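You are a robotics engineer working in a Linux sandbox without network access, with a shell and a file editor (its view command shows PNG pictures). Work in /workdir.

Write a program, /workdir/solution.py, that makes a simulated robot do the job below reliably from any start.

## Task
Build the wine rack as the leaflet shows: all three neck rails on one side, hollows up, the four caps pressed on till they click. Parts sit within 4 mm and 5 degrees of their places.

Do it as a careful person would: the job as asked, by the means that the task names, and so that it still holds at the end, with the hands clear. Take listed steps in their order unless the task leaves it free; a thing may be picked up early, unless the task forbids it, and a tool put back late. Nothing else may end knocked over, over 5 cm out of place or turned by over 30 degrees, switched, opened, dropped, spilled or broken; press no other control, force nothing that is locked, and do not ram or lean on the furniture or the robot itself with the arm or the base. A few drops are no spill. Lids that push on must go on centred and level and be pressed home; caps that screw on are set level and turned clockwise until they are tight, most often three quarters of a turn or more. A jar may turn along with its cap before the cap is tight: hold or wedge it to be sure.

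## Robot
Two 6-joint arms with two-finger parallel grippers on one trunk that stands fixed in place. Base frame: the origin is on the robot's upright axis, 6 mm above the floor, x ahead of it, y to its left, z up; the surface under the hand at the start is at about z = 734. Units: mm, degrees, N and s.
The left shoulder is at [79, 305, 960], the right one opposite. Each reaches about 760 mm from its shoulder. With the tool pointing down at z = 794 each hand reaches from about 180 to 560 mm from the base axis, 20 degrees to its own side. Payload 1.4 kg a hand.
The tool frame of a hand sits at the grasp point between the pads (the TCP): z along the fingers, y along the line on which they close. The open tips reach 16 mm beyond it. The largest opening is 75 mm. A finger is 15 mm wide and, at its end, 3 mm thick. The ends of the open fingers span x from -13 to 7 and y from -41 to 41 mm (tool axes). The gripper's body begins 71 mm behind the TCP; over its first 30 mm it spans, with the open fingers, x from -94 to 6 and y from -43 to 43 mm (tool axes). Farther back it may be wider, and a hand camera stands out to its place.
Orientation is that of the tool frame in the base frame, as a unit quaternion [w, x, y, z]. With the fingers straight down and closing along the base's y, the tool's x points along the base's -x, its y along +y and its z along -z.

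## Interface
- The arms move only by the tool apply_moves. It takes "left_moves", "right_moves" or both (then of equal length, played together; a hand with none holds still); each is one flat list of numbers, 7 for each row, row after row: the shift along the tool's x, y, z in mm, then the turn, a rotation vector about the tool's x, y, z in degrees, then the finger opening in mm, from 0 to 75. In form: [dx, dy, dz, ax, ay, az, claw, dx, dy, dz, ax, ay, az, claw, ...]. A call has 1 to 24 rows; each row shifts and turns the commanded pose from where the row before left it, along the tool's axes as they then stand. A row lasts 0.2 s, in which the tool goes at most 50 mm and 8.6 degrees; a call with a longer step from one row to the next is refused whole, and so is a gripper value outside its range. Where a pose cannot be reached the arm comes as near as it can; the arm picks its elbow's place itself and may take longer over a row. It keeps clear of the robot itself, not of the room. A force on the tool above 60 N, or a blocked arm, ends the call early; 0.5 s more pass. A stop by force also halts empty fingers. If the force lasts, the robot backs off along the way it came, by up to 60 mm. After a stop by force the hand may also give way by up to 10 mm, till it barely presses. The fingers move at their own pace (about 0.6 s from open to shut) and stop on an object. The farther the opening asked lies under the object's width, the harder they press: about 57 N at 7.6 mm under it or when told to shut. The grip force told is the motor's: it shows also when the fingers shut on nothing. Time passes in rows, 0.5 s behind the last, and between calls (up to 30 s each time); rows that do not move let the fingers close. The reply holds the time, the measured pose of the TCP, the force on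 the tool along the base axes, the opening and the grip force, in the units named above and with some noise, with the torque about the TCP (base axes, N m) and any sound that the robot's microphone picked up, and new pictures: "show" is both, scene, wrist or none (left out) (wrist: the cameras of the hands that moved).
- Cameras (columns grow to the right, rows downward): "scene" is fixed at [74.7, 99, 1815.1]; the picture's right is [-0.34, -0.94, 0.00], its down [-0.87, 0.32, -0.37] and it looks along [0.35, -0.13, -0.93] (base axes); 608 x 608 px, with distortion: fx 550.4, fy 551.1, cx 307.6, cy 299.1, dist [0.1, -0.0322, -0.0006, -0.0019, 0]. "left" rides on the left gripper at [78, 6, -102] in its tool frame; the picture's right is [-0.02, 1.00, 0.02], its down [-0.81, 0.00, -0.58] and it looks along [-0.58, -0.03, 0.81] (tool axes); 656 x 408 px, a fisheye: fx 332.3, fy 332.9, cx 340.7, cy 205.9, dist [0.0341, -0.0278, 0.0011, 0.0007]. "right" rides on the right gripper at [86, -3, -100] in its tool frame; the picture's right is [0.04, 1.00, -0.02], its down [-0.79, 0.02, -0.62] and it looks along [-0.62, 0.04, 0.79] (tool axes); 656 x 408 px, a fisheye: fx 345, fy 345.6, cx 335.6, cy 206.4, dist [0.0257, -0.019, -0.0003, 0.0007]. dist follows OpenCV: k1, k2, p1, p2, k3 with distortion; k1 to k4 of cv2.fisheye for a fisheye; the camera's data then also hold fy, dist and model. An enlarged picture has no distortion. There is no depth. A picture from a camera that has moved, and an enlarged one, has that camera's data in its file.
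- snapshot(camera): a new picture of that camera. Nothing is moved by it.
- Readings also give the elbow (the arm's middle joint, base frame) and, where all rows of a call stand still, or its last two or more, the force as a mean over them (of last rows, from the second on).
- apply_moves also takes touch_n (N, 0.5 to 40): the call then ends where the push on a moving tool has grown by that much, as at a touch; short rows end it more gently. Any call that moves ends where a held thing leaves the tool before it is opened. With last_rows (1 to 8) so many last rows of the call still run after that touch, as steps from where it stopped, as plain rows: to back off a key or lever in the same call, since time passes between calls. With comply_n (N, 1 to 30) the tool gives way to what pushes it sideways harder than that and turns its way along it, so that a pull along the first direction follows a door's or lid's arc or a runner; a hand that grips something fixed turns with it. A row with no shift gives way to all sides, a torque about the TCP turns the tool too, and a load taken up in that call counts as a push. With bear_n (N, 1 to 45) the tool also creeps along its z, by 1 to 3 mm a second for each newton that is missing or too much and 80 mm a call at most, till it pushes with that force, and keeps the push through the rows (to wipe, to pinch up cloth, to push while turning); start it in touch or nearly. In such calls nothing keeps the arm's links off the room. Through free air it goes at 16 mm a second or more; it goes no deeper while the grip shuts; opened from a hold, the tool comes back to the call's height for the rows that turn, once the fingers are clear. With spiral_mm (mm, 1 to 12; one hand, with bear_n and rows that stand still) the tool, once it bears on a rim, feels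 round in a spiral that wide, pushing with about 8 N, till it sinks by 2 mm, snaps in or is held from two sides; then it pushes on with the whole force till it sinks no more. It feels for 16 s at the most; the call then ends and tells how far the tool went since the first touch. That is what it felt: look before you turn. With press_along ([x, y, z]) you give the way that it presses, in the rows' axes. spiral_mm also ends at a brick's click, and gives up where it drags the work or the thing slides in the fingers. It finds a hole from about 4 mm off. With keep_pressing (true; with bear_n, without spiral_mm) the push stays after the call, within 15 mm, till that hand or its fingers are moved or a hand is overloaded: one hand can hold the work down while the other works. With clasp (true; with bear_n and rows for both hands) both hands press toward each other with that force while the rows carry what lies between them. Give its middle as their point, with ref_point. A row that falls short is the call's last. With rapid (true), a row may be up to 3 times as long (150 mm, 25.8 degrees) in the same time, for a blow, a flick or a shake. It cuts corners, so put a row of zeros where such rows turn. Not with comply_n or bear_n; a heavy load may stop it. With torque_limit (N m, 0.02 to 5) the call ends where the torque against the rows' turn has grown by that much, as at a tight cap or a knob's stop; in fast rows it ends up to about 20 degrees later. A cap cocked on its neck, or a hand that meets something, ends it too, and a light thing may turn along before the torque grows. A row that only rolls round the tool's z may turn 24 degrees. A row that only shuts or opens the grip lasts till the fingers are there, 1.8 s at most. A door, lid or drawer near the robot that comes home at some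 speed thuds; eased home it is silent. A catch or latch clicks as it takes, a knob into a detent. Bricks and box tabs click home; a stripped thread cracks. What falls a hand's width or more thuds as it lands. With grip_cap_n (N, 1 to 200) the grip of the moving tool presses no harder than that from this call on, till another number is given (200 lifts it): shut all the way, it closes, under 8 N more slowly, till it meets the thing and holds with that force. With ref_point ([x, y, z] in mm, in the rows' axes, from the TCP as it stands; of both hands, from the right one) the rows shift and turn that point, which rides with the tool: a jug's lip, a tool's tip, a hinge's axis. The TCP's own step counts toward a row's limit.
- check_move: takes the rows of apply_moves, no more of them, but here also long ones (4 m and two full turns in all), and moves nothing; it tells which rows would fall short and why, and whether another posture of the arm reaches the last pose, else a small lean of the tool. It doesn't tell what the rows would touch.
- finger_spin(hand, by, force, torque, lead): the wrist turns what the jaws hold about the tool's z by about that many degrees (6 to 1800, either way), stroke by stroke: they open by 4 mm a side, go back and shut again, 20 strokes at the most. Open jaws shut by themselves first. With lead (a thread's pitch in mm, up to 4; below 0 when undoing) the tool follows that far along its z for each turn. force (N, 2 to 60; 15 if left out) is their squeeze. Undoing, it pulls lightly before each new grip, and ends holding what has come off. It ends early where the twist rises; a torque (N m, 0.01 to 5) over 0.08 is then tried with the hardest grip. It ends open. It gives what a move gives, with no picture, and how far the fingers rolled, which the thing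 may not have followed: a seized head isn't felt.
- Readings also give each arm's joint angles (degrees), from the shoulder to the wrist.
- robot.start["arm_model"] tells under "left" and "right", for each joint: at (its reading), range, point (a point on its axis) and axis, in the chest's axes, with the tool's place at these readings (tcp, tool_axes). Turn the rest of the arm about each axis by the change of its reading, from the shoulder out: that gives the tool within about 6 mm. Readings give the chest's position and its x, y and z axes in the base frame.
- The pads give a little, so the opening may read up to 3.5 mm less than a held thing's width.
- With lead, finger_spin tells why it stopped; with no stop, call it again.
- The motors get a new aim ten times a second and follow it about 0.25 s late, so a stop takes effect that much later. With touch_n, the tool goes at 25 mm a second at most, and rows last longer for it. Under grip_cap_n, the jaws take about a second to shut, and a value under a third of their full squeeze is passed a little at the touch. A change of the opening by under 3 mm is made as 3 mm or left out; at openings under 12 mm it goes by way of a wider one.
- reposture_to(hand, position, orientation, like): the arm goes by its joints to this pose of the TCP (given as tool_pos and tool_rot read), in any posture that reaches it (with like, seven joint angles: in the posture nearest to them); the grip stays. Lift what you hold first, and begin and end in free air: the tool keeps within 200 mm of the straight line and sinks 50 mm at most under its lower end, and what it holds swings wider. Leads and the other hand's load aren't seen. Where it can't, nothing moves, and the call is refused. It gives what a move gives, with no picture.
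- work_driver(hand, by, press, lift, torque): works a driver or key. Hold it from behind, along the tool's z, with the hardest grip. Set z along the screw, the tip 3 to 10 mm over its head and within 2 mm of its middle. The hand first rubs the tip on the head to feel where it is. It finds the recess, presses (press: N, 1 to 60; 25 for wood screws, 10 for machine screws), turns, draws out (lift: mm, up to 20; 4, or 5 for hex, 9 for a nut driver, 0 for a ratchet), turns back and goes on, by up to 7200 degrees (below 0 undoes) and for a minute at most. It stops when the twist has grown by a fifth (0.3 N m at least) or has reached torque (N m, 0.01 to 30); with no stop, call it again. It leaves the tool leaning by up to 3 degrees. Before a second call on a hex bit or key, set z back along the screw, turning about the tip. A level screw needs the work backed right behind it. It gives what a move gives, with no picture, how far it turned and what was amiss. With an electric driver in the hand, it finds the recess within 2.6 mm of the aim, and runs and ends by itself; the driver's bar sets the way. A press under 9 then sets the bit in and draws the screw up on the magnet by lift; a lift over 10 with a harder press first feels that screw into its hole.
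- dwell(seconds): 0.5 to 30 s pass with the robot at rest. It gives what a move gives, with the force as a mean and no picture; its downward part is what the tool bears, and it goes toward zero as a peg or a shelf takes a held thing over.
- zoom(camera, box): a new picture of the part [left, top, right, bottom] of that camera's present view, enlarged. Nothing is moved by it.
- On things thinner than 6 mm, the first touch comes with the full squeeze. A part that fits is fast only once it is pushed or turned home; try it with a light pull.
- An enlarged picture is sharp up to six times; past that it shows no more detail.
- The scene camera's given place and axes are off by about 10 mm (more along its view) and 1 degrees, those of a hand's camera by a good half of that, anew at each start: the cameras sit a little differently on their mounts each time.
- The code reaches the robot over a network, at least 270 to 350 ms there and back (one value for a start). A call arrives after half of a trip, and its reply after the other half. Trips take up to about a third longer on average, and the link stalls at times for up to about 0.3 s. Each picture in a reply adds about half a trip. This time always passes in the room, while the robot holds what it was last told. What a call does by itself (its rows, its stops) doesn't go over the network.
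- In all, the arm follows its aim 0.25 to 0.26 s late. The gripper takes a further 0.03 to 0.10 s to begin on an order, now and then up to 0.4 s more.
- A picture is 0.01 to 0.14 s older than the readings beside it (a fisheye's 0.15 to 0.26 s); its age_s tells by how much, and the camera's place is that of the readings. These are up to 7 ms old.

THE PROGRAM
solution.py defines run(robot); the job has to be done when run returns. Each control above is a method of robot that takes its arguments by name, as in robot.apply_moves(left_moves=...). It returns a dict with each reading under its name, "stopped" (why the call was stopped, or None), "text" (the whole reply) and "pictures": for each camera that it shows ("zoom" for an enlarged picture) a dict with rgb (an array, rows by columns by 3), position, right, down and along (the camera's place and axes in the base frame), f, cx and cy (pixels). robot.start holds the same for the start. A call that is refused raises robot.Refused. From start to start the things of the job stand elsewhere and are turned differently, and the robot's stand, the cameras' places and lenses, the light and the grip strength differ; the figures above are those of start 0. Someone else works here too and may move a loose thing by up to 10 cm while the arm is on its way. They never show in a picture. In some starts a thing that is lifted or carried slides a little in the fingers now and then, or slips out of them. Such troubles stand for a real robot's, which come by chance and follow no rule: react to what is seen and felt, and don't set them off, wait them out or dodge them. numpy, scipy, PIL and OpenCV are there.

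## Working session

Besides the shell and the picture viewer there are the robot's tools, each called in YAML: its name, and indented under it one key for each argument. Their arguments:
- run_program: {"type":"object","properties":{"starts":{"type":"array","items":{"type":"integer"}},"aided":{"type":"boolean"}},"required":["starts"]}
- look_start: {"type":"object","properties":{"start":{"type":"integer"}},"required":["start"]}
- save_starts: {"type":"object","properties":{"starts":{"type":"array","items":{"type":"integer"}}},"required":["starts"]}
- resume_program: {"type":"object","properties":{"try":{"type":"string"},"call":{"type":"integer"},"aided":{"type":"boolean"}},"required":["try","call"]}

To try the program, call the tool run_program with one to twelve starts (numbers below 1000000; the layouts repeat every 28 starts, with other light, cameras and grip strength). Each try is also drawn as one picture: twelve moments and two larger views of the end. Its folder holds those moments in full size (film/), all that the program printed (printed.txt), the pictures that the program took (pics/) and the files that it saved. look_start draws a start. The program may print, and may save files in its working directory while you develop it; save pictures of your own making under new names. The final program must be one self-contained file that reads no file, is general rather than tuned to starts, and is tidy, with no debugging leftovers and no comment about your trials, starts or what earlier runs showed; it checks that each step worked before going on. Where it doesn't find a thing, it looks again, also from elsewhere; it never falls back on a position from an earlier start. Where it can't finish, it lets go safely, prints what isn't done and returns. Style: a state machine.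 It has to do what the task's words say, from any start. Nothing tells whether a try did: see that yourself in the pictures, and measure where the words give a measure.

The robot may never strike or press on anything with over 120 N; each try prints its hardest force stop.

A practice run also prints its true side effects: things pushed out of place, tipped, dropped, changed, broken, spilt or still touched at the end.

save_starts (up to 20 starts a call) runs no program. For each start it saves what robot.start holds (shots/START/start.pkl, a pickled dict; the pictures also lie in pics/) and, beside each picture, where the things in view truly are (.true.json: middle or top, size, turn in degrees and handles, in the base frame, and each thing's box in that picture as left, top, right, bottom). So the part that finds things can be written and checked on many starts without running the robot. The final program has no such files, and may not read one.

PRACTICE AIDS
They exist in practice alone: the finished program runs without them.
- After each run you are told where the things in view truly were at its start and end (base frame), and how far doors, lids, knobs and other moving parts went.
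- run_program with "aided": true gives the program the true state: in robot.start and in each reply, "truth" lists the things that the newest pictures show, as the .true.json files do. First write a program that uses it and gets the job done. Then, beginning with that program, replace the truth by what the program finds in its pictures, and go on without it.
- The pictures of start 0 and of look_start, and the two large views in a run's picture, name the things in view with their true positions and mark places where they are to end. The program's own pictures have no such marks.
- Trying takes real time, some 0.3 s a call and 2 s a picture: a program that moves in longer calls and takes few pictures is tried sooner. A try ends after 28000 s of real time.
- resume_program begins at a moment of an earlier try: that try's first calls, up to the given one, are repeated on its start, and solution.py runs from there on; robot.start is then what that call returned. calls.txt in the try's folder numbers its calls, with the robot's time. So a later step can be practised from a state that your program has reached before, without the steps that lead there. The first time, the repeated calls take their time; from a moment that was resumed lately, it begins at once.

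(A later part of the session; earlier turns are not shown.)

```bash
cd /workdir; cat src/40_world.py src/50_find.py
```

```text
# ---------------------------------------------------------------- the estimate of the world

TABLE_HEIGHT = 735.
SCALE, TABLE = 0, 1

# What is unknown about each arm, with its spread before any picture is taken.
ARM_UNKNOWNS = {
    'offset': [1.8, 1.2, 2, 2.8, 2.5, 2],       # of each joint's reading
    'sag': [.1, .3, .6, .8],                    # of joints 2 to 5, degrees for each N m
    'play': [.11],                              # of joint 1, which no weight holds to one side
    'foot': [2, 2, 2, .5, .8, 0],
    'tool': [.7, .7, 1, .3, .3, 0],
    'mount': [5, 5, 8, .6, .6, .6],             # of the camera
    'drift': [.4, .4, .4, .08, .08, .08],       # whatever else changes with the posture
}
FADING = {'play': 40, 'drift': 200}             # mm of travel after which these are new
ON_TABLE = np.array([1, 1, 0, 0, 0, .5])    # how a thing can shift on the table
IN_FINGERS = np.array([1, .1, 1, .2, 1.5, .2])      # and how between the pads


@dataclass(eq=False)
class Part:
    kind: str
    states: slice
    holder: object = 'table'    # 'table', the side of a hand, or the base
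    anchor: np.ndarray = None   # the pose in the holder's frame, which the states correct
    troubles: int = 0


@dataclass
class Outline:
    """The edge pieces that a picture should show, one row for each."""
    owner: np.ndarray       # index of the part; the fingers come last
    uv: np.ndarray
    direction: np.ndarray
    length: np.ndarray      # pixels
    zoom: np.ndarray        # pixels for each mm
    bounding: np.ndarray
    jacobian: np.ndarray    # of uv by the states

    @property
    def normal(self):
        return self.direction[:, ::-1] * (-1, 1)

    @property
    def across(self):
        """How far each state moves each piece across itself."""
        return np.einsum('ni,nij->nj', self.normal, self.jacobian)


class World:
    """Kalman filter over the kit's scale, the table's height, the arms' errors and the parts' poses."""

    def __init__(self, readings):
        self.x, self.cov = np.zeros(0), np.zeros((0, 0))
        self.extend([.05, 12])
        self.arm = {side: {name: self.extend(spread) for name, spread in ARM_UNKNOWNS.items()} for side in SIDES}
        self.readings, self.mounts, self.table_redness, self.parts = dict(readings), {}, {}, []
        self.random = np.random.default_rng(0)

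    def extend(self, spread):
        n = len(self.x)
        self.x, self.cov = np.r_[self.x, np.zeros(len(spread))], np.pad(self.cov, (0, len(spread)))
        self.cov[n:, n:] = np.diag(np.square(spread))
        return slice(n, len(self.x))

    @property
    def scale(self):
        return 1 + self.x[SCALE]

    @property
    def table(self):
        return TABLE_HEIGHT + self.x[TABLE]

    def moved(self, side, reading):
        """Takes a hand's new reading; errors that belong to the old posture fade."""
        step = untwist(inv(self.readings[side]) @ reading)
        self.readings[side] = reading
        for name, travel in FADING.items():
            states, keep = self.arm[side][name], np.exp(-(norm(step[:3]) + 3 * norm(step[3:])) / travel)
            self.x[states] *= keep
            self.cov[states] *= keep
            self.cov[:, states] *= keep
            self.cov[states, states] += np.diag(np.square(ARM_UNKNOWNS[name])) * (1 - keep ** 2)

    def joint_errors(self, side, q):
        arm, errors = self.arm[side], np.zeros_like(q)
        errors[..., :1], errors[..., 1:5] = self.x[arm['play']], self.x[arm['sag']] * weight_torques(side, q)
        return errors + self.x[arm['offset']]

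    def arm_ends(self, side):
        """The errors of an arm's foot and of its tool, as poses."""
        arm, foot = self.arm[side], shift(*FOOT[side])
        return foot @ twist(self.x[arm['foot']]) @ inv(foot), twist(self.x[arm['tool']] + self.x[arm['drift']])

    def links(self, side, q):
        """Where the joints and the tool truly are when the joints read q."""
        foot, tool = self.arm_ends(side)
        links = [foot @ T for T in links_at(side, q + self.joint_errors(side, q))]
        return links[:6] + [links[6] @ tool]

    def joints(self, side, poses):
        """What the joints read when the tool is truly at these poses."""
        foot, tool = self.arm_ends(side)
        q = joints_for(side, inv(foot) @ poses @ inv(tool))
        return q - self.joint_errors(side, q - self.joint_errors(side, q))

    def hand_frame(self, side, reading):
        """The true pose of a tool that reads so, and its screw for each state."""
        arm, q, J = self.arm[side], joints_for(side, reading), np.zeros((6, len(self.x)))
        links = self.links(side, q)
        points, axes = joint_axes(links)
        screws = np.c_[np.cross(points, axes), axes].T * RAD
        J[:, arm['offset']], J[:, arm['play']] = screws, screws[:, :1]
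        J[:, arm['sag']] = screws[:, 1:5] * weight_torques(side, q)
        J[:, arm['foot']] = adjoint(shift(*FOOT[side]))
        J[:, arm['tool']] = J[:, arm['drift']] = adjoint(links[6])
        return links[6], J

    def hand(self, side):
        return self.hand_frame(side, self.readings[side])[0]

    def mount(self, side):
        return self.mounts[side] @ twist(self.x[self.arm[side]['mount']])

    def part_frame(self, part):
        """The pose of a part, and its screw for each state."""
        anchor = part.anchor
        if part.holder == 'table':
            T, J = shift(z=self.table), np.zeros((6, len(self.x)))
            J[2, TABLE] = 1
        elif part.holder in SIDES:
            T, J = self.hand_frame(part.holder, self.readings[part.holder])
        else:
            T, J = self.part_frame(part.holder)
            J[:3, SCALE] += T[:3, :3] @ anchor[:3, 3]
            anchor = scaled(anchor, self.scale)
        T = T @ anchor @ twist(self.x[part.states])
        J[:, part.states] = adjoint(T)
        return T, J

    def pose(self, part):
        return self.part_frame(part)[0]

    def add(self, kind, pose, spread):
        part = Part(kind, self.extend([0] * 6))
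        self.parts.append(part)
        self.lay(part, pose, spread)
        return part

    def lay(self, part, pose, spread):
        self.attach(part, 'table', shift(z=-self.table) @ pose)
        self.loosen(part, spread)

    def attach(self, part, holder, anchor):
        part.holder, part.anchor = holder, anchor
        self.x[part.states] = self.cov[part.states] = self.cov[:, part.states] = 0

    def loosen(self, part, spread, frame=None):
        """The part may have moved by this spread: along the base's axes, or in the given frame."""
        pose = self.pose(part)
        A = inv(adjoint(pose)) @ adjoint(shift(*pose[:3, 3]) if frame is None else frame) * spread
        self.cov[part.states, part.states] += A @ A.T

    def fuse(self, part, twin):
        """Takes two estimates of one part to be the same."""
        for noise in (25, .01):
            (A, by_part), (B, by_twin) = self.part_frame(part), self.part_frame(twin)
            J = inv(adjoint(A)) @ (by_part - by_twin)
            gain = self.cov @ J.T @ inv(J @ self.cov @ J.T + noise * np.eye(6))
            self.x += gain @ untwist(inv(A) @ B @ turn('z', 180 * (A[:3, 0] @ B[:3, 0] < 0)))
            self.cov -= gain @ J @ self.cov

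    def grip(self, part):
        """The pose of the tool that holds a part, in the part's frame."""
        return inv(part.anchor @ twist(self.x[part.states]))

    def resting(self, but=None):
        """The kind and the pose of each part that is not in a hand."""
        return [(part.kind, self.pose(part)) for part in self.parts if part is not but and part.holder not in SIDES]

    def distance(self, points, things, limit=80.):
        """How far the points are from the nearest of these things, up to a limit."""
        flat = points.reshape(-1, 3)
        distance, (x, y, z) = np.full(len(flat), limit), flat.T.copy()
        for kind, pose in things:
            box = carry(pose, SHAPES[kind].box * self.scale)
            low, high = box.min(0) - limit, box.max(0) + limit
            near = np.flatnonzero((x > low[0]) & (x < high[0]) & (y > low[1]) & (y < high[1]) & (z < high[2]))
            local = carry(inv(pose), flat[near]) / self.scale
            for solid in SHAPES[kind].solids:
                distance[near] = np.minimum(distance[near], solid.distance(local) * self.scale)
        return distance.reshape(points.shape[:-1])

    def hidden(self, eye, points):
        hidden = hidden_by([SHELF], eye - SHELF_PLACE, points - SHELF_PLACE)
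        for part in self.parts:
            into = inv(self.pose(part))
            hidden |= hidden_by(SHAPES[part.kind].solids, carry(into, eye) / self.scale, carry(into, points) / self.scale)
        return hidden

    def outline(self, view):
        """Puts the view at its estimated pose and lists the edges that it should show.

        While no part is known these are the fingers' edges, which tell where the camera sits.
        """
        hand, by_hand = self.hand_frame(view.side, view.reading)
        view.pose = hand @ self.mount(view.side)
        eye, by_camera = view.pose[:3, 3], by_hand.copy()
        by_camera[:, self.arm[view.side]['mount']] = adjoint(view.pose)
        bodies = [(SHAPES[part.kind].edges, self.scale, *self.part_frame(part)) for part in self.parts]
        if not bodies:
            bodies.append((finger_edges(view.gap), 1, hand, by_hand))
        rows = []
        for index, (edges, scale, T, _) in enumerate(bodies):
            shown, bounding = visible_pieces(edges, carry(inv(T), eye) / scale, view.focal[0])
            arm, piece = np.moveaxis(edges[shown, :2] @ T[:3, :3].T, 1, 0)
            rows.append(np.c_[np.full(len(arm), index), bounding[shown], T[:3, 3] + scale * arm, scale * piece,
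                              arm * (index < len(self.parts))])
        rows = np.concatenate(rows)
        pale = np.array([part.kind != 'cap' for part in self.parts] + [False])[rows[:, 0].astype(int)]
        rows[pale, 4] = np.maximum(rows[pale, 4], self.table + 1)     # their feet are lost in their shadows
        keep = view.lookup(view.open, view.project(rows[:, 2:5]))
        keep[keep] = ~self.hidden(eye, rows[keep, 2:5])
        rows = rows[keep | (rows[:, 0] == len(self.parts))]
        owner, points = rows[:, 0].astype(int), rows[:, 2:5]
        uv = view.project(points)
        by_point = np.stack([view.project(points + .01 * axis) - uv for axis in (X, Y, Z)], -1) * 100
        piece = (by_point @ rows[:, 5:8, None])[..., 0]
        by_screw = np.concatenate([by_point, np.cross(points[:, None], by_point)], -1)
        jacobian = np.zeros((len(uv), 2, len(self.x)))
        for index, body in enumerate(bodies):
            jacobian[owner == index] = by_screw[owner == index] @ (body[3] - by_camera)
        jacobian[..., SCALE] += (by_point @ rows[:, 8:11, None])[..., 0]
        return Outline(owner, uv, unit(piece), norm(piece), view.focal[0] / norm(points - eye), rows[:, 1] > 0, jacobian)

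    def rough_fit(self, view, outline):
        """Searches the likely states for those that lay the outline on edges of the picture."""
        values, vectors = np.linalg.eigh(self.cov)
        root = vectors * np.sqrt(np.maximum(values, 0))
        weight = outline.length * (.3 + outline.bounding)
        weight /= np.sqrt(np.bincount(outline.owner, weight))[outline.owner]
        weight /= weight.sum()
        shares, sizes, modes = np.linalg.svd(outline.across @ root * np.sqrt(weight)[:, None], full_matrices=False)
        telling = shares ** 2 @ (sizes ** 2 / (sizes ** 2 + .3))
        pieces = self.random.choice(len(weight), 300, p=(weight + telling / telling.sum()) / 2)
        root = root @ modes[:12].T
        motions, best = np.concatenate(outline.jacobian[pieces] @ root), np.zeros_like(root[:1])
        for width in (1.3, .7, .4, .25, .15, .08):
            tries = np.r_[best, self.random.normal(self.random.choice(best, 800), width)]
            uv = outline.uv[pieces] + (tries @ motions.T).reshape(len(tries), -1, 2)
            score = view.edge_support(uv, outline.direction[pieces], True).mean(1) - .002 * (tries ** 2).sum(1)
            best = tries[np.argsort(-score)[:20]]
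        self.x = self.x + root @ best[0]

    def prepare(self, view):
        """Tells a view where it was taken, and which pixels show the hand and the bare table."""
        view.pose = self.hand_frame(view.side, view.reading)[0] @ self.mount(view.side)
        view.mask_hand(self.mount(view.side))
        view.bare = ndimage.binary_erosion(view.redness() < self.table_redness[view.side])

    def observe(self, view, doubt=0):
        """Fits the states to a picture, with so many times more drift than usual. Gives its agreement."""
        self.moved(view.side, view.reading)
        drift = self.arm[view.side]['drift']
        self.cov[drift, drift] += np.diag(np.square(ARM_UNKNOWNS['drift'])) * doubt ** 2
        prior, information, blur = self.x.copy(), np.zeros_like(self.cov), None
        for final in (2, .8, .6, .6):
            outline = self.outline(view)
            if len(outline.uv) < 4:
                break
            if blur is None:
                spread = np.sqrt(((outline.jacobian[::3] @ self.cov) * outline.jacobian[::3]).sum((1, 2)))
                blur = np.clip(np.percentile(spread, 98) * .7, 1, view.focal[0] / 100)
                if blur > view.focal[0] / 140:
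                    self.rough_fit(view, outline)
                    outline = self.outline(view)
            information = self.settle(view, outline, prior, blur, min(blur, final))
            blur = min(blur, final)
        self.cov = np.linalg.solve(np.eye(len(prior)) + self.cov @ information, self.cov)
        self.cov = (self.cov + self.cov.T) / 2
        return self.agreement(view)

    def track(self, view, parts):
        """Observes a view, letting these parts have shifted ever farther till they fit. Gives their shares."""
        self.moved(view.side, view.reading)
        prior, fits, unsure = (self.x, self.cov), [], parts
        for doubt, times in enumerate((.7, 4, 12, 12)):
            self.x, self.cov = (values.copy() for values in prior)
            for part in parts:
                spread, frame = (IN_FINGERS, self.hand(part.holder)) if part.holder in SIDES else (ON_TABLE, None)
                if not isinstance(part.holder, Part):
                    self.loosen(part, spread * (times if part in unsure else .7), frame)
            agreement = self.observe(view, min(doubt, 2))
            shares = np.array([agreement[part][1] for part in parts])
            fits.append((shares.sum() - .05 * doubt, self.x, self.cov, shares))
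            if min(shares) > .75:
                break
            if not doubt:
                unsure = list(itertools.compress(parts, shares <= .75))
        _, self.x, self.cov, shares = max(fits, key=lambda fit: fit[0])
        return shares

    def settle(self, view, outline, prior, first_blur, last_blur):
        """Draws the outline onto the edges near it, ever more choosily. Gives the information gained."""
        offset, trust = view.edges_across(outline.uv, outline.direction, round(2.5 * first_blur + 1))
        J = outline.across
        used = np.flatnonzero(J.any(0))
        J, start, link = J[:, used], self.x[used], self.cov[:, used]
        worth = np.minimum(outline.length, 12) * (.5 + .5 * outline.bounding) / 5
        worth /= np.sqrt(1 + np.bincount(outline.owner, worth) / 100)[outline.owner]
        for blur in np.geomspace(first_blur, last_blur, 6):
            near = trust * np.exp(-.5 * ((offset - (J @ (self.x[used] - start))[:, None]) / blur) ** 2)
            total = near.sum(1) + 1e-9
            weight = worth * total / (total + .25) * min(1, 1.5 / blur) ** 2
            H = J.T @ (J * weight[:, None])
            pull = J.T @ (weight * (near * offset).sum(1) / total) + H @ (start - prior[used])
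            self.x = prior + link @ np.linalg.solve(np.eye(len(used)) + H @ link[used], pull)
        information = np.zeros_like(self.cov)
        information[np.ix_(used, used)] = H
        return information

    def agreement(self, view):
        """For each part, with all that it carries: the pixels of outline that should show, and the share that does.

        The share is that along the part's worst axis, as the sides of a bar say nothing about its ends.
        """
        outline = self.outline(view)
        if not len(outline.uv):
            return {part: (0, 0) for part in self.parts}
        offset, trust = view.edges_across(outline.uv, outline.direction, 3)
        found = ((np.abs(offset).T < np.maximum(1.3, .5 * outline.zoom)) & (trust.T > .1 + .1 * outline.bounding)).any(0)
        weight, agreement = outline.length * (.5 + .5 * outline.bounding), {}
        for part in self.parts:
            motions = unit(np.swapaxes(outline.jacobian[..., part.states][..., :3], 1, 2))
            facing = weight[:, None] * (motions * outline.normal[:, None]).sum(2) ** 2
            agreement[part] = facing.sum(0).max(), ((found @ facing + 8) / (facing.sum(0) + 10)).min()
        return agreement
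# ---------------------------------------------------------------- finding the parts

CELL = 3.
MAP = np.stack(np.meshgrid(np.arange(60, 1020, CELL), np.arange(-690, 900, CELL), indexing='ij'), -1)
HOLDER_HEIGHT = 8.                          # of the plate that the uprights come on


def table_redness(views):
    """The redness under which one camera shows the table, its least red large area."""
    counts, bins = np.histogram(np.concatenate([view.redness()[view.open] for view in views]), 150, (-1.2, .3))
    counts = ndimage.gaussian_filter1d(counts.astype(float), 3)
    peaks = (counts == ndimage.maximum_filter1d(counts, 15)) & (counts > .15 * counts.max())
    return bins[np.argmax(peaks)] + .13


def cover_map(world, views, height):
    """For each cell: 0 where bare table shows, 1 where only unknown things do, NaN where nothing does."""
    points = np.dstack([MAP, np.full(MAP.shape[:2], world.table + height)]).astype(np.float32)
    shown = [view.lookup(view.open * (1 + view.bare.astype(np.uint8)), view.project(points)) for view in views]
    cover = np.where(np.max(shown, 0) == 2, 0, np.nan).astype(np.float32)
    cover[MAP[..., 0] < SHELF.high[0] + 20] = np.nan
    for value, code in ((0, 2), (1, 1)):
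        for view, codes in zip(views, shown):
            ask = np.isnan(cover) & (codes == code)
            ask[ask] = ~world.hidden(view.pose[:3, 3], points[ask])
            cover[ask] = value
    return cover


def on_map(values, points):
    i = np.clip((points[..., :2] - MAP[0, 0]) / CELL + .5, 0, np.array(values.shape) - 1).astype(int)
    return values[i[..., 0], i[..., 1]]


def distance_to(cells):
    """Signed distance of each cell from a region of the map."""
    outer, inner = (cv2.distanceTransform(c.astype(np.uint8), cv2.DIST_L2, 5) for c in (~cells, cells))
    return CELL * np.clip(outer - inner, -1e3, 1e3)


def box_mean(image, length, width, yaw):
    """The mean of a map over a turned rectangle round each cell."""
    n = int(np.hypot(length, width) / 2 / CELL)
    offsets = CELL * np.stack(np.mgrid[-n:n + 1, -n:n + 1], -1) @ turn('z', yaw)[:2, :2]
    kernel = (np.abs(offsets) <= (length / 2, width / 2)).all(-1).astype(np.float32)
    return cv2.filter2D(image, -1, kernel / kernel.sum())


def footprint(cover, size, yaw, rim):
    """For each cell: the cover inside a rectangle of this size, and in a band round it."""
    inner, tight, wide = (box_mean(cover, *(size + extra), yaw) for extra in (-rim, rim, 3 * rim))
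    share = float(np.prod(size + rim) / np.prod(size + 3 * rim))
    return inner, (wide - share * tight) / (1 - share)


def edge_score(kind, poses, scale, views, pieces, smeared):
    """For each pose of a part: how much of its outline lies on edges of the pictures."""
    edges = SHAPES[kind].edges
    found = expected = 0
    for view in views:
        in_camera = inv(view.pose) @ poses
        eyes = -(in_camera[:, None, :3, 3] @ in_camera[:, :3, :3])[:, 0] / scale
        shown, bounding = visible_pieces(edges, eyes, view.focal[0])
        sums = np.cumsum(shown * (.5 + .5 * bounding) * norm(edges[:, 1]))
        ends = sums[len(edges) - 1::len(edges)]
        lengths = np.diff(ends, prepend=0)
        picks = np.searchsorted(sums, ends[:, None] - lengths[:, None] * (np.arange(pieces) + .5) / pieces)
        middle, step = (edges[:, k][picks % len(edges)] * scale for k in (0, 1))
        uv = view.pixels(carry(in_camera, middle))
        direction = view.pixels(carry(in_camera, middle + unit(step))) - uv
        weight = view.lookup(view.open, uv) * norm(direction) / pieces
        found += (weight * view.edge_support(uv, direction, smeared)).sum(1)
        expected += weight.sum(1)
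    return found / (expected + .1)


def climb(world, kind, pose, views):
    """Nudges a pose on the table to where its outline fits best. Gives the score and the pose."""
    for width in (5, 2, 1.2, .7, .35):
        x, y, yaw = np.c_[np.zeros(3), width * world.random.normal(size=(3, 40))]
        if width > 2 and kind not in ROUND:
            (x, y), yaw = 2 * x * pose[:2, :1], 0
        tries = shift(*pose[:2, 3]) @ shift(x, y) @ turn('z', yaw / 2) @ shift(*-pose[:2, 3]) @ pose
        score = edge_score(kind, tries, world.scale, views, 100, width > 1.5)
        pose = tries[score.argmax()]
    return score.max(), pose


def guess_base(world, view):
    """The large rectangle with bare table round it that is most like the base: score and pose."""
    yaws = np.arange(0, 180, 6)
    cover = np.nan_to_num(cover_map(world, [view], BOARD), nan=.55)
    prints = (footprint(cover, SHAPES['base'].size[:2] * world.scale, yaw, 24) for yaw in yaws)
    score = np.array([2 * inside[::2, ::2] - around[::2, ::2] - 1 for inside, around in prints])
    k, i, j = np.unravel_index(np.argsort(-score, axis=None)[:1500], score.shape)
    poses = shift(*MAP[2 * i, 2 * j].T, world.table) @ turn('z', yaws[k])
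    score = score[k, i, j] + in_batches(lambda some: edge_score('base', some, world.scale, [view], 80, True), poses, 200)
    return score.max(), poses[score.argmax()]


def search(world, kinds, views, cover, floor):
    """Yields (score, pose, kind) for parts of these kinds on the covered cells, the clearest first."""
    size = SHAPES[kinds[0]].size[:2] * world.scale
    yaws = np.arange(0, 180, 180 if kinds[0] in ROUND else 3)
    cover, places = np.nan_to_num(cover, nan=.8), []
    for yaw in yaws:
        inside, around = footprint(cover, size, yaw, 8)
        fit = (inside > .88) & ((around < .85) | (floor > 0))
        places.append(np.c_[MAP[fit], np.full(fit.sum(), yaw), around[fit] + world.random.random(fit.sum())])
    places = np.concatenate(places)
    x, y, yaw, _ = places[np.argsort(places[:, 3])[:20000]].T
    poses = shift(x, y, world.table + on_map(floor, np.c_[x, y])) @ turn('z', yaw)
    poses = poses[world.distance(poses[:, :3, 3] + 10 * Z, world.resting()) > 7]
    score = in_batches(lambda some: edge_score(kinds[0], some, world.scale, views, 24, True), poses, 400)
    while len(poses):
        best = score.argmax()
        fit = max(((*climb(world, kind, poses[best], views), kind) for kind in kinds), key=lambda f: f[0])
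        yield fit
        apart = (np.abs(carry(inv(fit[1]), poses[:, :3, 3])[:, :2]) > .9 * size).any(1)
        apart[best] = False
        poses, score = poses[apart], score[apart]


class Room:
    """Distance maps of what is not a part: the table's rim, the uprights' holder, tall things, the wall."""

    def __init__(self, cover, uprights):
        regions, _ = ndimage.label(distance_to(cover == 0) < -8)
        sizes = np.bincount(regions.ravel())
        bare = MAP[(regions > 0) & (sizes[regions] > .05 * sizes[1:].max())]
        corners = cv2.boxPoints(cv2.minAreaRect(bare.astype(np.float32)))
        middles = (corners + np.roll(corners, 1, 0)) / 2
        normals = unit(middles - corners.mean(0))
        beyond = MAP @ normals.T - (middles * normals).sum(1) - 8
        self.rim = -beyond.max(-1)
        large = distance_to(distance_to((cover == 1) & (self.rim > 0)) < -33) < 38
        cells = np.zeros(cover.shape, bool)
        for place in uprights:
            cells |= norm(MAP - place[:2]) < 75
        self.holder = distance_to(ndimage.binary_opening(cells & (cover != 0) & (self.rim > 0), np.ones((15, 15))))
        self.tall = distance_to(large & (cover != 0) & ~cells)
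        self.wall = -beyond[..., normals[:, 1].argmax()]


def calibrate_cameras(world, views):
    """Fits the fingers in the mean of each camera's pictures, where all else is washed out."""
    for side in SIDES:
        own = [view for view in views if view.side == side]
        mean = copy.copy(own[0])
        mean.rgb, mean.gap = np.mean([view.rgb for view in own], 0), np.mean([view.gap for view in own])
        world.mounts[side] = inv(mean.reading) @ mean.pose
        world.observe(mean)
        for view in own:
            view.mask_hand(world.mount(side))
        world.table_redness[side] = table_redness(own)
        for view in own:
            world.prepare(view)


def find_base(world, views):
    """Finds the base with each hand's camera, and by it the errors of both arms. None if it doesn't show."""
    twins = []
    for side in SIDES:
        world.parts.clear()
        guesses = sorted(((*guess_base(world, view), view) for view in views if view.side == side),
                         key=lambda guess: -guess[0])
        twins.append(world.add('base', guesses[0][1], 25 * ON_TABLE))
        for doubt, (_, _, view) in itertools.product((12, 4), guesses):
            world.observe(view, doubt)
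    world.fuse(*twins)
    for side in SIDES:
        length, share = np.transpose([world.observe(view)[twins[1]] for view in views if view.side == side])
        if length @ share <= .6 * length.sum():
            return None
    return twins[1]


def lacking(world, kinds):
    return sum(KIT[kind] for kind in kinds) - sum(part.kind in kinds for part in world.parts)


def places_of(world, kinds):
    return np.array([world.pose(part)[:2, 3] for part in world.parts if part.kind in kinds])


def find_parts(world, views, known_room=None):
    """Adds the parts of the kit that are still lacking and show in the views. Gives the room round them."""
    for kinds in (RAILS, UPRIGHTS, ('side tie',), ('cap',), ()):
        if not lacking(world, kinds) and (kinds or known_room):
            continue
        cover = cover_map(world, views, 4)
        room = known_room or Room(cover, places_of(world, UPRIGHTS))
        if not kinds:
            return room
        floor = np.zeros(cover.shape)
        cover[(room.rim < -10) | (room.tall < 5) & (kinds[0] in ('side tie', 'cap'))] = 0
        if kinds == UPRIGHTS:
            cover *= cover_map(world, views, SLEEVE)
            floor[(room.holder < 0) | (known_room is None)] = HOLDER_HEIGHT
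        fits = itertools.islice(search(world, kinds, views, cover, floor), lacking(world, kinds) + 3)
        for score, pose, kind in sorted(fits, key=lambda fit: -fit[0]):
            if kind in UPRIGHTS:
                kind = max(UPRIGHTS, key=lambda twin: lacking(world, (twin,)))
            if score > .42 and lacking(world, (kind,)):
                world.add(kind, pose, 1.5 * ON_TABLE + np.array([0, 0, 1, .4, .4, 0]) * (kind in UPRIGHTS))


def sort_uprights(world):
    """The uprights look alike, but come in two rows: the lower ones in front, and behind those that take the caps."""
    places = places_of(world, UPRIGHTS)
    places -= np.median(places, 0)
    across = min(turn('z', np.arange(-89, 90))[:, :2, 0], key=lambda way: np.ptp(np.sort(places @ way).reshape(2, 4), 1).min())
    uprights = [part for part in world.parts if part.kind in UPRIGHTS]
    for rank, i in enumerate(np.argsort(places @ across)):
        uprights[i].kind = UPRIGHTS[rank // 4]
```

```bash
cd /workdir; cat src/60_plan.py src/70_arms.py
```

```text
# ---------------------------------------------------------------- planning

HOVER = 11.     # between a held part and what it is about to meet
DETOUR = 16.    # the cost of putting a part down and taking it anew
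NEVER = 1e3     # the cost of what can't be done

# How each kind is held: the height of the pinch on the part, the part's width there,
# how far from the fingertips the pinch lies, and the height at which the pinched sides end.
HOLDS = {**dict.fromkeys(RAILS, (20, 22, 13, 34)), **dict.fromkeys(UPRIGHTS, (92, 12, 13, 126)),
         'side tie': (7, 22, 6, 12), 'cap': (9, 26, 7, 19), 'base': (48, 12, 13, 74)}
BY_PEG = {**dict.fromkeys(UPRIGHTS, 145), 'base': 55}   # kinds held by a peg, and the headroom that they need
PARKED = {'left': tool_pose(178, 399, 1000, 40), 'right': tool_pose(110, -445, 1000, -70)}


def opening_for(kind, scale):
    return HOLDS[kind][1] * scale + 16


def lean_of(grip):
    return np.degrees(np.abs(np.arcsin(grip[..., 2, 1])))


def backed_off(tools, distance, upward):
    """Tool poses this far up, or back along the fingers; leaning fingers go back more steeply."""
    return shift(z=distance) @ tools if upward else tools @ shift(0, distance * tools[..., 2, 1] / 2, -distance)


def grips_for(kind, scale, awkward=False):
    """Poses of the tool in a part's frame, and what each costs. Awkward ones serve only to fetch it."""
    height, width, depth, top = HOLDS[kind] * np.array([scale, scale, 1, scale])
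    tilts, leans, places = np.arange(-35, 41, 5), [0], [0, -45, 45] if kind in BARS else [0]
    if kind in BY_PEG:
        tilts = np.arange(-35, 61, 5)
    elif awkward:
        tilts, leans = np.arange(-45, 51, 5), np.arange(-40, 41, 4 if kind == 'cap' else 8)
        places = [0] if kind == 'cap' else (SHAPES[kind].size[0] / 2 - 35) * np.array([0, -1, 1])
    tilt, lean, along = grid(tilts, leans, places)
    height = height - 7 * (kind in RAILS) * (np.abs(along) == 45)     # under a hollow
    grips = (shift(along * scale, 0, height) @ turn('x', lean) @ tool_pose(0, 0, 0, 0, tilt)
             @ shift(.36 * depth - .5, 0, depth - FINGER[0, 0]))
    tip = carry(grips, finger_corners(1, 0)[0, :2])[..., 2].min(1)
    slope = np.tan(np.radians(np.abs(lean)))
    lift = np.maximum(0, np.maximum(2.5, 1 + (width / 2 + 5) * slope) - tip)
    grips = shift(0, -lift * np.sign(lean) * slope, lift) @ grips
    cost = ((tilt - 10) / 30) ** 2 + np.abs(lean) / 2 + np.abs(along) / 20
    pinches = tip + lift + width / 2 * slope < top - 3
    return grips[pinches], cost[pinches]


def squared(kind, grip):
    """The grip as it becomes when the closing pads have pushed the part square between them."""
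    across = unit(grip[:3, 1] * (kind not in BARS, 1, 0))
    grip = grip.copy()
    grip[:3, :3] = Rotation.align_vectors(across, grip[:3, 1])[0].as_matrix() @ grip[:3, :3]
    return shift(*-(grip[:3, 3] @ across) * across) @ grip


def turns_of(kind):
    """The turns about its upright axis that leave a part, or a peg of the base, the same to the fingers."""
    return turn('z', np.arange(0, 360, 180 if kind in BARS else 20))


def hand_balls(gap, mount):
    """Balls that fill the fingers, the gripper and the camera: x, y, z and radius in the tool frame."""
    balls = [(x, y, -86, 17) for x in (-78, -55, -32, -10) for y in (-28, 0, 28)]
    balls += [(-44, 0, z, 33) for z in (-115, -140, -166)]
    balls += [(*carry(mount, (0, 0, -10)), 21), (45, 0, -125, 16), (10, 0, -125, 16)]
    for z in (14.5, 9, 2, -6, -15, -26, -39, -56):
        front, rear, thick = (np.interp(-z, -FINGER[:, 0], FINGER[:, k]) for k in (1, 2, 3))
        balls += [(x, sign * (gap + thick) / 2, z, thick / 2)
                  for x in np.linspace(front - thick / 3, rear + thick / 2, 3 + (z < -10)) for sign in (-1, 1)]
    return np.array(balls)


def part_balls(kind, scale):
    """Balls that fill a part, in its own frame."""
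    size = SHAPES[kind].size * scale
    radius = min(size) / 2
    x, y, z = grid(*(np.linspace(radius, length - radius, round(length / 20)) - length / 2 for length in size))
    return np.c_[x, y, z + size[2] / 2, np.full(len(x), max(radius, 11))]


@dataclass
class Errand:
    """One hand takes a part to its seat, or to a spot on the table on the way there."""
    cost: float
    side: str
    part: Part
    grip: np.ndarray    # the tool in the part's frame
    turn: np.ndarray    # the part in the frame of the seat or the spot
    seat: Seat
    spot: np.ndarray = None
    misses: int = 0

    def __lt__(self, other):
        return self.cost < other.cost


@dataclass
class Slide:
    """Both hands slide the base through the poses of a sweep, once the blockers are out of its way."""
    sweep: np.ndarray
    blockers: list
    grips: dict


class Planner:
    """Finds grips, spots and ways that the arms can reach without touching anything."""

    def __init__(self, world, room, steps):
        self.world, self.room, self.steps = world, room, steps
        self.seats, self.slide = sum(steps, []), None

    def body(self, side, q, gap):
        """The middles and radii of balls that fill an arm at the postures q: as it truly is, and as it reads."""
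        balls = {6: hand_balls(gap, self.world.mount(side)), **ARM_BALLS}
        points = [np.concatenate([carry(links[k], np.array(own)[:, :3]) for k, own in balls.items()], 1)
                  for links in (self.world.links(side, q), links_at(side, q))]
        return np.array(points), np.concatenate(list(balls.values()))[:, 3]

    @staticmethod
    def apart(one, other):
        """The gap between two arms' bodies, judged by their large balls and their fingertips."""
        (a, r), (b, s) = ((points[..., (radii > 15) | (radii < 2), :], radii[(radii > 15) | (radii < 2)])
                          for points, radii in (one, other))
        squares = (a ** 2).sum(3)[..., None] + (b ** 2).sum(3)[..., None, :] - 2 * a @ np.swapaxes(b, 2, 3)
        return (np.sqrt(squares) - r[:, None] - s).min((0, 2, 3))

    def clearance(self, side, postures, gap, things, held=None, readings=PARKED):
        """For each posture: the least room round the arm. Fingertips may come close to the table."""
        world, room, other = self.world, self.room, OTHER[side]
        other = self.body(other, joints_for(other, readings[other])[None], 40)
        load = part_balls(held.kind, world.scale) if held else np.zeros((0, 4))
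        hold = inv(world.grip(held)) if held else np.eye(4)

        def from_trunk(points, radii):
            pedestals = np.min([pedestal.distance(points) for pedestal in PEDESTALS], 0) + NEVER * (radii > 40)
            return np.minimum(SHELF.distance(points - SHELF_PLACE), pedestals)

        def least_room(q):
            (points, as_read), radii = body = self.body(side, q, gap)
            allowed = np.minimum((from_trunk(as_read, radii) - radii).min(1) - 10, self.apart(body, other) - 22)
            points = np.concatenate([points, carry(world.links(side, q)[6] @ hold, load[:, :3])], 1)
            radii, height = np.r_[radii, load[:, 3]], points[..., 2] - world.table
            distance = np.min([world.distance(points, things), from_trunk(points, radii), on_map(room.wall, points),
                               height + 12 * (radii < 4), np.maximum(on_map(room.holder, points), height - 35),
                               on_map(room.tall, points) + np.minimum(.2 * height, 25)], 0)
            return np.minimum((distance - radii).min(1), allowed)

        return in_batches(least_room, postures, 400)

    def strain(self, side, tools, lift):
        """The joints at each tool pose and on the way up or back from it, and the cost of nearing their limits."""
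        q = self.world.joints(side, backed_off(tools[..., None, :, :], np.array([0, .3, 1]) * (lift or 50), lift))
        room = joint_room(q).min(-1)
        cost = (np.maximum(0, 14 - room) / 8) ** 2 + (q[..., 0, 4] / 40) ** 2 + (q[..., 0, 5] / 120) ** 2
        return q, np.where(room > 2, cost, NEVER)

    def access(self, side, kind, poses, grips, things, lift=None):
        """For each pose of a part and each grip: the cost of getting there, and the part's best turn."""
        turns = turns_of(kind)
        q, cost = self.strain(side, poses[:, None, None] @ turns @ grips[:, None], lift or BY_PEG.get(kind))
        reached = cost < NEVER
        room = self.clearance(side, q[reached].reshape(-1, 6), opening_for(kind, self.world.scale), things)
        room = room.reshape(-1, 3).min(1)
        cost[reached] += np.where(room > 2, (np.maximum(0, 14 - room) / 6) ** 2, NEVER)
        return cost.min(2), turns[cost.argmin(2)]

    def seat_pose(self, seat):
        """Where a seat is, or will be once the base has been slid."""
        base = self.slide.sweep[-1] if self.slide else self.world.pose(self.world.parts[0])
        return base @ scaled(seat.anchor, self.world.scale)

    def seat_lift(self, seat):
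        return seat.depth * self.world.scale + HOVER

    def rack(self, seats):
        """The things that will fill these seats."""
        return [(seat.kind, self.seat_pose(seat)) for seat in seats]

    def open_seats(self):
        """The empty seats of the first step that isn't done."""
        return next(filter(None, ([seat for seat in step if not seat.part] for step in self.steps)), [])

    def surroundings(self, seat):
        """What will stand about when the step of this seat begins."""
        if seat in self.open_seats() and not self.slide:
            return self.world.resting()
        earlier = itertools.takewhile(lambda step: seat not in step, self.steps)
        return self.rack([Seat('base', np.eye(4), 0), *itertools.chain(*earlier)])

    def placing(self, side, seat, grips, ghosts=()):
        poses, things = self.seat_pose(seat)[None], self.surroundings(seat) + list(ghosts)
        cost, turns = self.access(side, seat.kind, poses, grips, things, self.seat_lift(seat))
        return cost[0], turns[0]

    def picking(self, side, part, grips, things):
        """The cost of each grip on a part, stirred up by chance once the part has given trouble."""
        cost, turns = self.access(side, part.kind, self.world.pose(part)[None], grips, things)
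        return cost[0] + self.world.random.uniform(0, 3 * part.troubles, len(grips)), turns[0]

    def direct(self, parts, seats):
        """For each of these like seats of one step, and each part: the best errand straight from one to the other."""
        grips, price = grips_for(seats[0].kind, self.world.scale)
        things, errands = self.surroundings(seats[0]) + self.rack(seats), {}
        for side in SIDES:
            places = {seat: self.placing(side, seat, grips) for seat in seats}
            for part in parts:
                pick, starts = self.picking(side, part, grips, things)
                for seat, (place, ends) in places.items():
                    cost = pick + place + price
                    i = cost.argmin()
                    errands.setdefault((seat, part), []).append(
                        Errand(cost[i], side, part, starts[i] @ grips[i], ends[i] @ inv(starts[i]), seat))
        return [[min(errands[seat, part]) for part in parts] for seat in seats]

    def spots(self, part):
        """Poses on the table that are free for a part, with a cost for being cramped."""
        world = self.world
        things = world.resting(but=part) + self.rack(seat for seat in self.seats if not seat.part)
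        things += [('base', pose) for pose in (self.slide.sweep if self.slide else ())]
        x, y, yaw = world.random.uniform((200, -480, 0), (600, 620, 180), (8000, 3)).T
        poses = shift(x, y, world.table) @ turn('z', yaw)
        points = carry(poses, part_balls(part.kind, world.scale)[:, :3])
        room = np.min([world.distance(points, things), on_map(self.room.rim, points) + 5]
                      + [on_map(values, points) - 10 for values in (self.room.holder, self.room.tall)], 0).min(1)
        some = np.flatnonzero(room > 26)[:120 if part.kind in ROUND else 500]
        return poses[some], np.maximum(0, 50 - room[some]) / 10

    def detour(self, part, seat):
        """The best errand to a spot that brings a part nearer to going into its seat; None if there is none."""
        kind, world, errands = part.kind, self.world, []
        things, (spots, cramped) = world.resting(but=part), self.spots(part)
        grips, price = grips_for(kind, world.scale)
        later, now = {}, {}
        for side in SIDES:
            place = price + self.placing(side, seat, grips)[0]
            fit = np.argsort(place)[:3]
            later[side], now[side] = ((self.access(side, kind, spots, grips[fit], about)[0] + place[fit]).min(1) + cramped
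                                      for about in (things + self.surroundings(seat), things))
        for side, other in itertools.permutations(SIDES) if len(spots) else ():
            onward = np.min([*later.values(), now[other] + DETOUR], 0)
            if part.holder == 'table':
                grips, price = grips_for(kind, world.scale, awkward=True)
                pick, starts = self.picking(side, part, grips, things)
                holds = [(pick[i] + price[i], starts[i] @ grips[i]) for i in np.argsort(pick + price)[:6] if pick[i] < NEVER]
            else:
                holds = [(0, world.grip(part))] * (part.holder == side)
            for cost, grip in holds:
                put, ends = self.access(side, kind, spots, (grip if part.holder == side else squared(kind, grip))[None], things)
                i = (put[:, 0] + onward).argmin()
                errands.append(Errand(cost + put[i, 0] + onward[i], side, part, grip, ends[i, 0], seat, spots[i]))
        return min((errand for errand in errands if errand.cost < NEVER), default=None)

    def clear_away(self, part):
        return self.detour(part, next(seat for seat in self.seats if seat.kind == part.kind and not seat.part))

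    def share_out(self):
        """Allots the loose parts to the empty seats, those near the rack to the early ones. Gives the direct errands."""
        world, errands = self.world, []
        for kind in SHAPES:
            parts = [part for part in world.parts[1:] if part.holder == 'table' and part.kind == kind]
            steps = filter(None, ([seat for seat in step if seat.kind == kind and not seat.part] for step in self.steps))
            table = [row for seats in steps for row in self.direct(parts, seats)]
            if parts and table:
                cost = [[min(errand.cost, DETOUR) + norm((world.pose(errand.part) - self.seat_pose(errand.seat))[:2, 3])
                         / (100 + errand.seat.anchor[2, 3]) for errand in row] for row in table]
                errands += [table[i][j] for i, j in zip(*linear_sum_assignment(cost))]
        return errands

    def next_errand(self):
        """What to do next; None if nothing can be done. Detours come early, as the growing rack blocks them."""
        errands, seats = self.share_out(), self.open_seats()
        ready = [errand for errand in errands if errand.seat in seats and errand.cost <= DETOUR]
        for errand in errands:
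            if errand.cost > DETOUR and not (ready and errand.seat in seats):
                detour = self.detour(errand.part, errand.seat)
                if detour and detour < errand:
                    return detour

        def hemmed_in(errand):
            grips, others = grips_for(errand.seat.kind, self.world.scale)[0], self.rack(set(seats) - {errand.seat})
            return self.placing(errand.side, errand.seat, grips, others)[0].min()

        possible = ready or [errand for errand in errands if errand.seat in seats and errand.cost < NEVER]
        return max(possible, key=hemmed_in, default=None)

    def stand_cost(self, bases):
        """How hard the top seats are to reach for each pose of the base, with a little for changing hands."""
        cost, steps, scale = np.zeros(len(bases)), self.steps, self.world.scale
        for k, seat in ((k, seat) for k in (-2, -3, -1) for seat in steps[k]):
            grips, price = grips_for(seat.kind, self.world.scale)
            tools = (scaled(seat.anchor, scale) @ turns_of(seat.kind)[:, None] @ grips).reshape(-1, 4, 4)
            costs, below = [], [(lower.kind, scaled(lower.anchor, scale)) for lower in sum(steps[:k], [])]
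            for side in SIDES:
                balls = hand_balls(40, self.world.mount(side))
                room = self.world.distance(carry(tools, balls[:, :3]), below)
                fit = np.flatnonzero((room - balls[:, 3]).min(1) > 5)
                fit = fit[np.resize(grips[:, 0, 2] > .15, len(tools))[fit] | (seat.kind in BARS)][::-2]
                extra = np.resize(price, len(tools))[fit] + ((side == 'left') != (seat.kind in RAILS))
                costs.append(in_batches(
                    lambda some: (self.strain(side, some[:, None] @ tools[fit], self.seat_lift(seat))[1] + extra).min(1),
                    bases[cost < NEVER], 100))
            cost[cost < NEVER] += np.min(costs, 0)
        return cost

    def plan_slide(self):
        """Settles where the base should stand to have all seats in reach, and how to get it there."""
        world, room, start = self.world, self.room, self.world.pose(self.world.parts[0])
        plan = np.transpose(grid(np.linspace(-.5, .5, 7), np.linspace(-.5, .5, 5), [0])) * SHAPES['base'].size

        def sweeps_of(moves):
            x, y, yaw = np.moveaxis(np.linspace(0, moves, 7, axis=1), 2, 0)
            return shift(x, y) @ start @ turn('z', yaw)

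        def effort(moves):
            points = carry(sweeps_of(moves)[:, 1:], plan * world.scale)
            free = np.minimum(on_map(room.holder, points), on_map(room.tall, points)).min(2) > np.linspace(6, 25, 6)
            overhang = np.maximum(0, -on_map(room.rim, points[:, -1]).min(1))
            possible = free.all(1) & (overhang < 35) & (points[:, -1, :, 0].min(1) > 195)
            return np.where(possible, 4 + overhang / 8 + norm(moves * (.01, .01, .04)), NEVER)

        moves = world.random.uniform((290, -100, -50), (470, 330, 50), (16000, 3)) - (*start[:2, 3], 0)
        cost = in_batches(effort, moves, 1000)
        moves[0] = cost[0] = 0
        sweeps, cost = sweeps_of(moves[cost < NEVER][:1500]), cost[cost < NEVER][:1500]
        met = np.array([SHAPES['base'].solids[0].distance(
            carry(inv(sweeps[:, 1:]) @ world.pose(part), part_balls(part.kind, world.scale)[:, :3]) / world.scale
        ).min((1, 2)) < 21 for part in world.parts[1:]])
        met[:, 0] = False
        cost += 3 * met.sum(0) + self.stand_cost(sweeps[:, -1])
        for i in itertools.takewhile(lambda i: i > 0 and cost[i] < NEVER, np.argsort(cost)[:40]):
            blockers = list(itertools.compress(world.parts[1:], met[:, i]))
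            things = [(part.kind, world.pose(part)) for part in world.parts[1:] if part not in blockers]
            self.slide = Slide(sweeps[i], blockers, self.two_hands(sweeps[i, ::2], things))
            if self.slide.grips and all(map(self.clear_away, blockers)):
                return
        self.slide = None

    def two_hands(self, sweep, things):
        """For each hand a grip on a peg of the base that serves all along the sweep; None if there is none."""
        grips, price = (values[7::2] for values in grips_for('base', self.world.scale))
        pegs = shift(*np.transpose(CORNERS) * self.world.scale)
        grips = (pegs[:, None, None] @ turns_of('base')[:, None] @ grips).reshape(-1, 4, 4)
        options = []
        for side in SIDES:
            q, cost = self.strain(side, sweep @ grips[:, None], BY_PEG['base'])
            cost = cost.max(1) + np.resize(price, len(cost))
            for i, pose in enumerate(sweep):
                fit = np.flatnonzero(cost < NEVER)
                cost[fit] += NEVER * (self.clearance(side, q[fit, i, 0], 40, things + [('base', pose)]) < 10)
            options.append([(cost[i], grips[i], self.body(side, q[i, :, ::2].reshape(-1, 6), 40))
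                            for i in np.flatnonzero(cost < NEVER)])
        for left, right in sorted(itertools.product(*options), key=lambda pair: pair[0][0] + pair[1][0])[:3000]:
            if self.apart(left[2], right[2]).min() > 30:
                return {'left': left[1], 'right': right[1]}
        return None

    def lookout(self, target):
        """A hand, and a roomy pose for it from which its camera sees this point."""
        world, options = self.world, []
        yaw, tilt, aside, distance = world.random.uniform((-180, -15, -80, 130), (180, 60, 80, 330), (600, 4)).T
        poses = tool_pose(*target, yaw, tilt) @ shift(0, aside, -distance)
        for side in SIDES:
            q = world.joints(side, poses)
            fit = np.flatnonzero(joint_room(q) > 8)
            for i, room in zip(fit, self.clearance(side, q[fit], 75, world.resting())):
                if room > 25:
                    options.append((distance[i] + abs(tilt[i]) - 2 * min(room, 60) + world.random.uniform(0, 100), side, i))
        for _, side, i in sorted(options):
            if not world.hidden((poses[i] @ world.mount(side))[:3, 3], target[None])[0]:
                return side, poses[i]
        raise Trouble('there is no place to look from')

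    def way(self, side, goal, gap, held=None):
        """Postures between which the joints can go straight, from here to a pose of the tool."""
        world, things = self.world, self.world.resting()
        ends = np.array([world.hand(side), goal])
        steps = shift(z=np.arange(0, 250, 30))[:, None]
        aside = shift(*world.random.uniform((-90, -90, 0), (90, 90, 70), (40, 3)).T)[:, None]
        raised = world.joints(side, np.r_[steps @ ends, ends @ inv(steps[1:4]), aside @ ends])
        if not np.isfinite(raised[0]).all():
            raise Trouble('a pose is out of reach')
        radius, z, tilt, share, roll = world.random.uniform((150, 830, 0, -.2, -.3), (500, 1150, 60, 1.2, 1.3), (150, 5)).T
        extra = joints_for(side, tool_pose(FOOT[side][0] + radius, FOOT[side][1], z, 0, tilt))
        extra[:, [0, 5]] = raised[0, 0, [0, 5]] + np.c_[share, roll] * (raised[0, 1] - raised[0, 0])[[0, 5]]
        nodes = np.r_[raised.reshape(-1, 6)[2:], extra]
        nodes = np.r_[raised[0], nodes[joint_room(nodes) > 1]]
        tight = np.minimum(self.clearance(side, raised[0], gap, things, held, world.readings) - 1.5, 6)
        if tight[1] < -6:
            raise Trouble('there is no room for the arm')

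        def free(q):
            away = np.maximum(0, norm((q[:, None] - raised[0]) * JOINT_TRAVEL) - 90)
            needed = np.minimum((tight + .15 * away).min(1), 20)
            return self.clearance(side, q, gap, things, held, world.readings) > needed

        nodes = nodes[free(nodes) | (np.arange(len(nodes)) < 2)]
        lengths = norm((nodes[:, None] - nodes) * JOINT_TRAVEL) + 30
        checked = set()
        for _ in range(2000):
            before = dijkstra(lengths, indices=1, return_predecessors=True)[1]
            if before[0] < 0:
                break
            path = [0]
            while path[-1] != 1:
                path.append(before[path[-1]])
            for i, j in set(zip(path, path[1:])) - checked:
                checked.add((i, j))
                if not free(np.linspace(nodes[i], nodes[j], int(lengths[i, j] / 12) + 1)[1:-1]).all():
                    lengths[i, j] = lengths[j, i] = np.inf
            if np.isfinite(lengths[path[:-1], path[1:]]).all():
                return nodes[path]
        raise Trouble('there is no clear way for the arm')
# ---------------------------------------------------------------- driving the arms

JOINT_GIVE = np.array([.2, .21, .27, 3.5, 3.5, 3.5])    # degrees for each N m
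FREE_LAG, BLOCKED_LAG = 7, 13       # how far a hand trails its command: in free air at most, held up at least


class Trouble(Exception):
    """A step did not go as planned."""


def miss(a, b):
    """How far two poses are apart: mm, with a degree counting as two."""
    return norm(untwist(inv(a) @ b) * (1, 1, 1, 2, 2, 2))


class Arms:
    """Sends rows to the robot, and keeps track of what each hand was told and what it reads."""

    def __init__(self, robot, world):
        self.robot, self.world, self.reply = robot, world, robot.start
        self.command = dict(world.readings)
        self.opening = {side: 75. for side in SIDES}
        self.clicked = False

    def gap(self, side):
        return self.reply[side + '_finger_gap']

    def force(self, side):
        return np.array(self.reply.get(side + '_mean force', self.reply[side + '_force']))

    def lag(self, side):
        return miss(self.command[side], self.world.readings[side])

    def check_free(self, side):
        if self.lag(side) > BLOCKED_LAG:
            raise Trouble(f'something holds up the {side} hand')

    def send(self, paths, rest=2, **options):
        """Leads the command of each given hand through its poses, one to a row."""
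        rows = {}
        for side, poses in paths.items():
            poses = [self.command[side], *poses]
            steps = [untwist(inv(a) @ b) for a, b in zip(poses, poses[1:])] + [np.zeros(6)] * rest
            rows[side] = np.c_[steps, np.full(len(steps), self.opening[side])]
            self.command[side] = poses[-1]
        for chunk in np.array_split(np.arange(len(steps)), -(-len(steps) // 24)):
            self.reply = self.robot.apply_moves(
                **{side + '_moves': rows[side][chunk].ravel().tolist() for side in rows}, **options)
            for side in SIDES:
                self.world.moved(side, read_pose(self.reply, side))
            self.clicked |= 'snap' in self.reply['text']
            why = self.reply['stopped'] or ('out of reach' in self.reply['text'] and 'a pose was out of reach')
            if why:
                self.command.update({side: self.world.readings[side] for side in paths})
                raise Trouble(why)

    def reading_at(self, side, poses):
        """What a tool reads when it truly is at these poses."""
        q = self.world.joints(side, poses)
        if not np.isfinite(q).all():
            raise Trouble('a pose is out of reach')
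        return links_at(side, q)[6]

    def follow(self, side, postures):
        """Takes the joints through these postures, halting briefly at each."""
        rows = []
        for a, b in zip(postures, postures[1:]):
            n = int(max(np.abs(b - a) @ JOINT_TRAVEL / 32, np.abs(b - a).sum() / 8)) + 2
            rows += [*np.linspace(a, b, n + 1)[1:], b]
        poses = links_at(side, np.array(rows))[6]
        if self.lag(side) > FREE_LAG:       # a stop has left the command elsewhere
            self.command[side] = self.world.readings[side]
        self.send({side: [*between(self.command[side], poses[0], 40), *poses[1:]]})
        self.check_free(side)

    def move(self, side, goal, step=10, share=1.):
        """Moves a hand's command by a share of what is left to the goal, in rows of this step."""
        left = untwist(inv(self.world.readings[side]) @ self.reading_at(side, goal))
        self.send({side: between(self.command[side], self.command[side] @ twist(share * left), step)})

    def steer(self, side, goal, tolerance=1.2):
        """Moves through free air again and again, as the joints' friction leaves each move a little off."""
        for share in (1, 1, .7, .7, .7):
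            if miss(self.world.hand(side), goal) > tolerance:
                self.move(side, goal, share=share)
                self.check_free(side)

    def bear_down(self, side, newtons):
        """Adds to a hand's push, straight down: each joint is aimed ahead by as much as it will give."""
        reading = self.world.readings[side]
        points, axes = joint_axes(self.world.links(side, joints_for(side, reading)))
        levers = np.cross(axes, self.world.hand(side)[:3, 3] - points)[:, 2] / 1000
        aim = links_at(side, joints_for(side, self.command[side]) - JOINT_GIVE * levers * newtons)[6]
        self.send({side: between(self.command[side], aim, 3)}, rest=3)

    def relax(self, *sides):
        """Tells the hands to stay where they are, so that they stop pushing."""
        for side in sides:
            self.send({side: between(self.command[side], self.world.readings[side], 5)})

    def set_fingers(self, opening, *sides):
        if any(abs(self.opening[side] - opening) > 1 for side in sides):
            self.opening.update(dict.fromkeys(sides, float(opening)))
            self.send({side: [] for side in sides}, rest=4)

    def view(self, side):
        """What the hand's camera shows, once the arm is at rest."""
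        self.send({side: []}, show='wrist')
        return View(side, self.reply['pictures'][side], self.reply)
```

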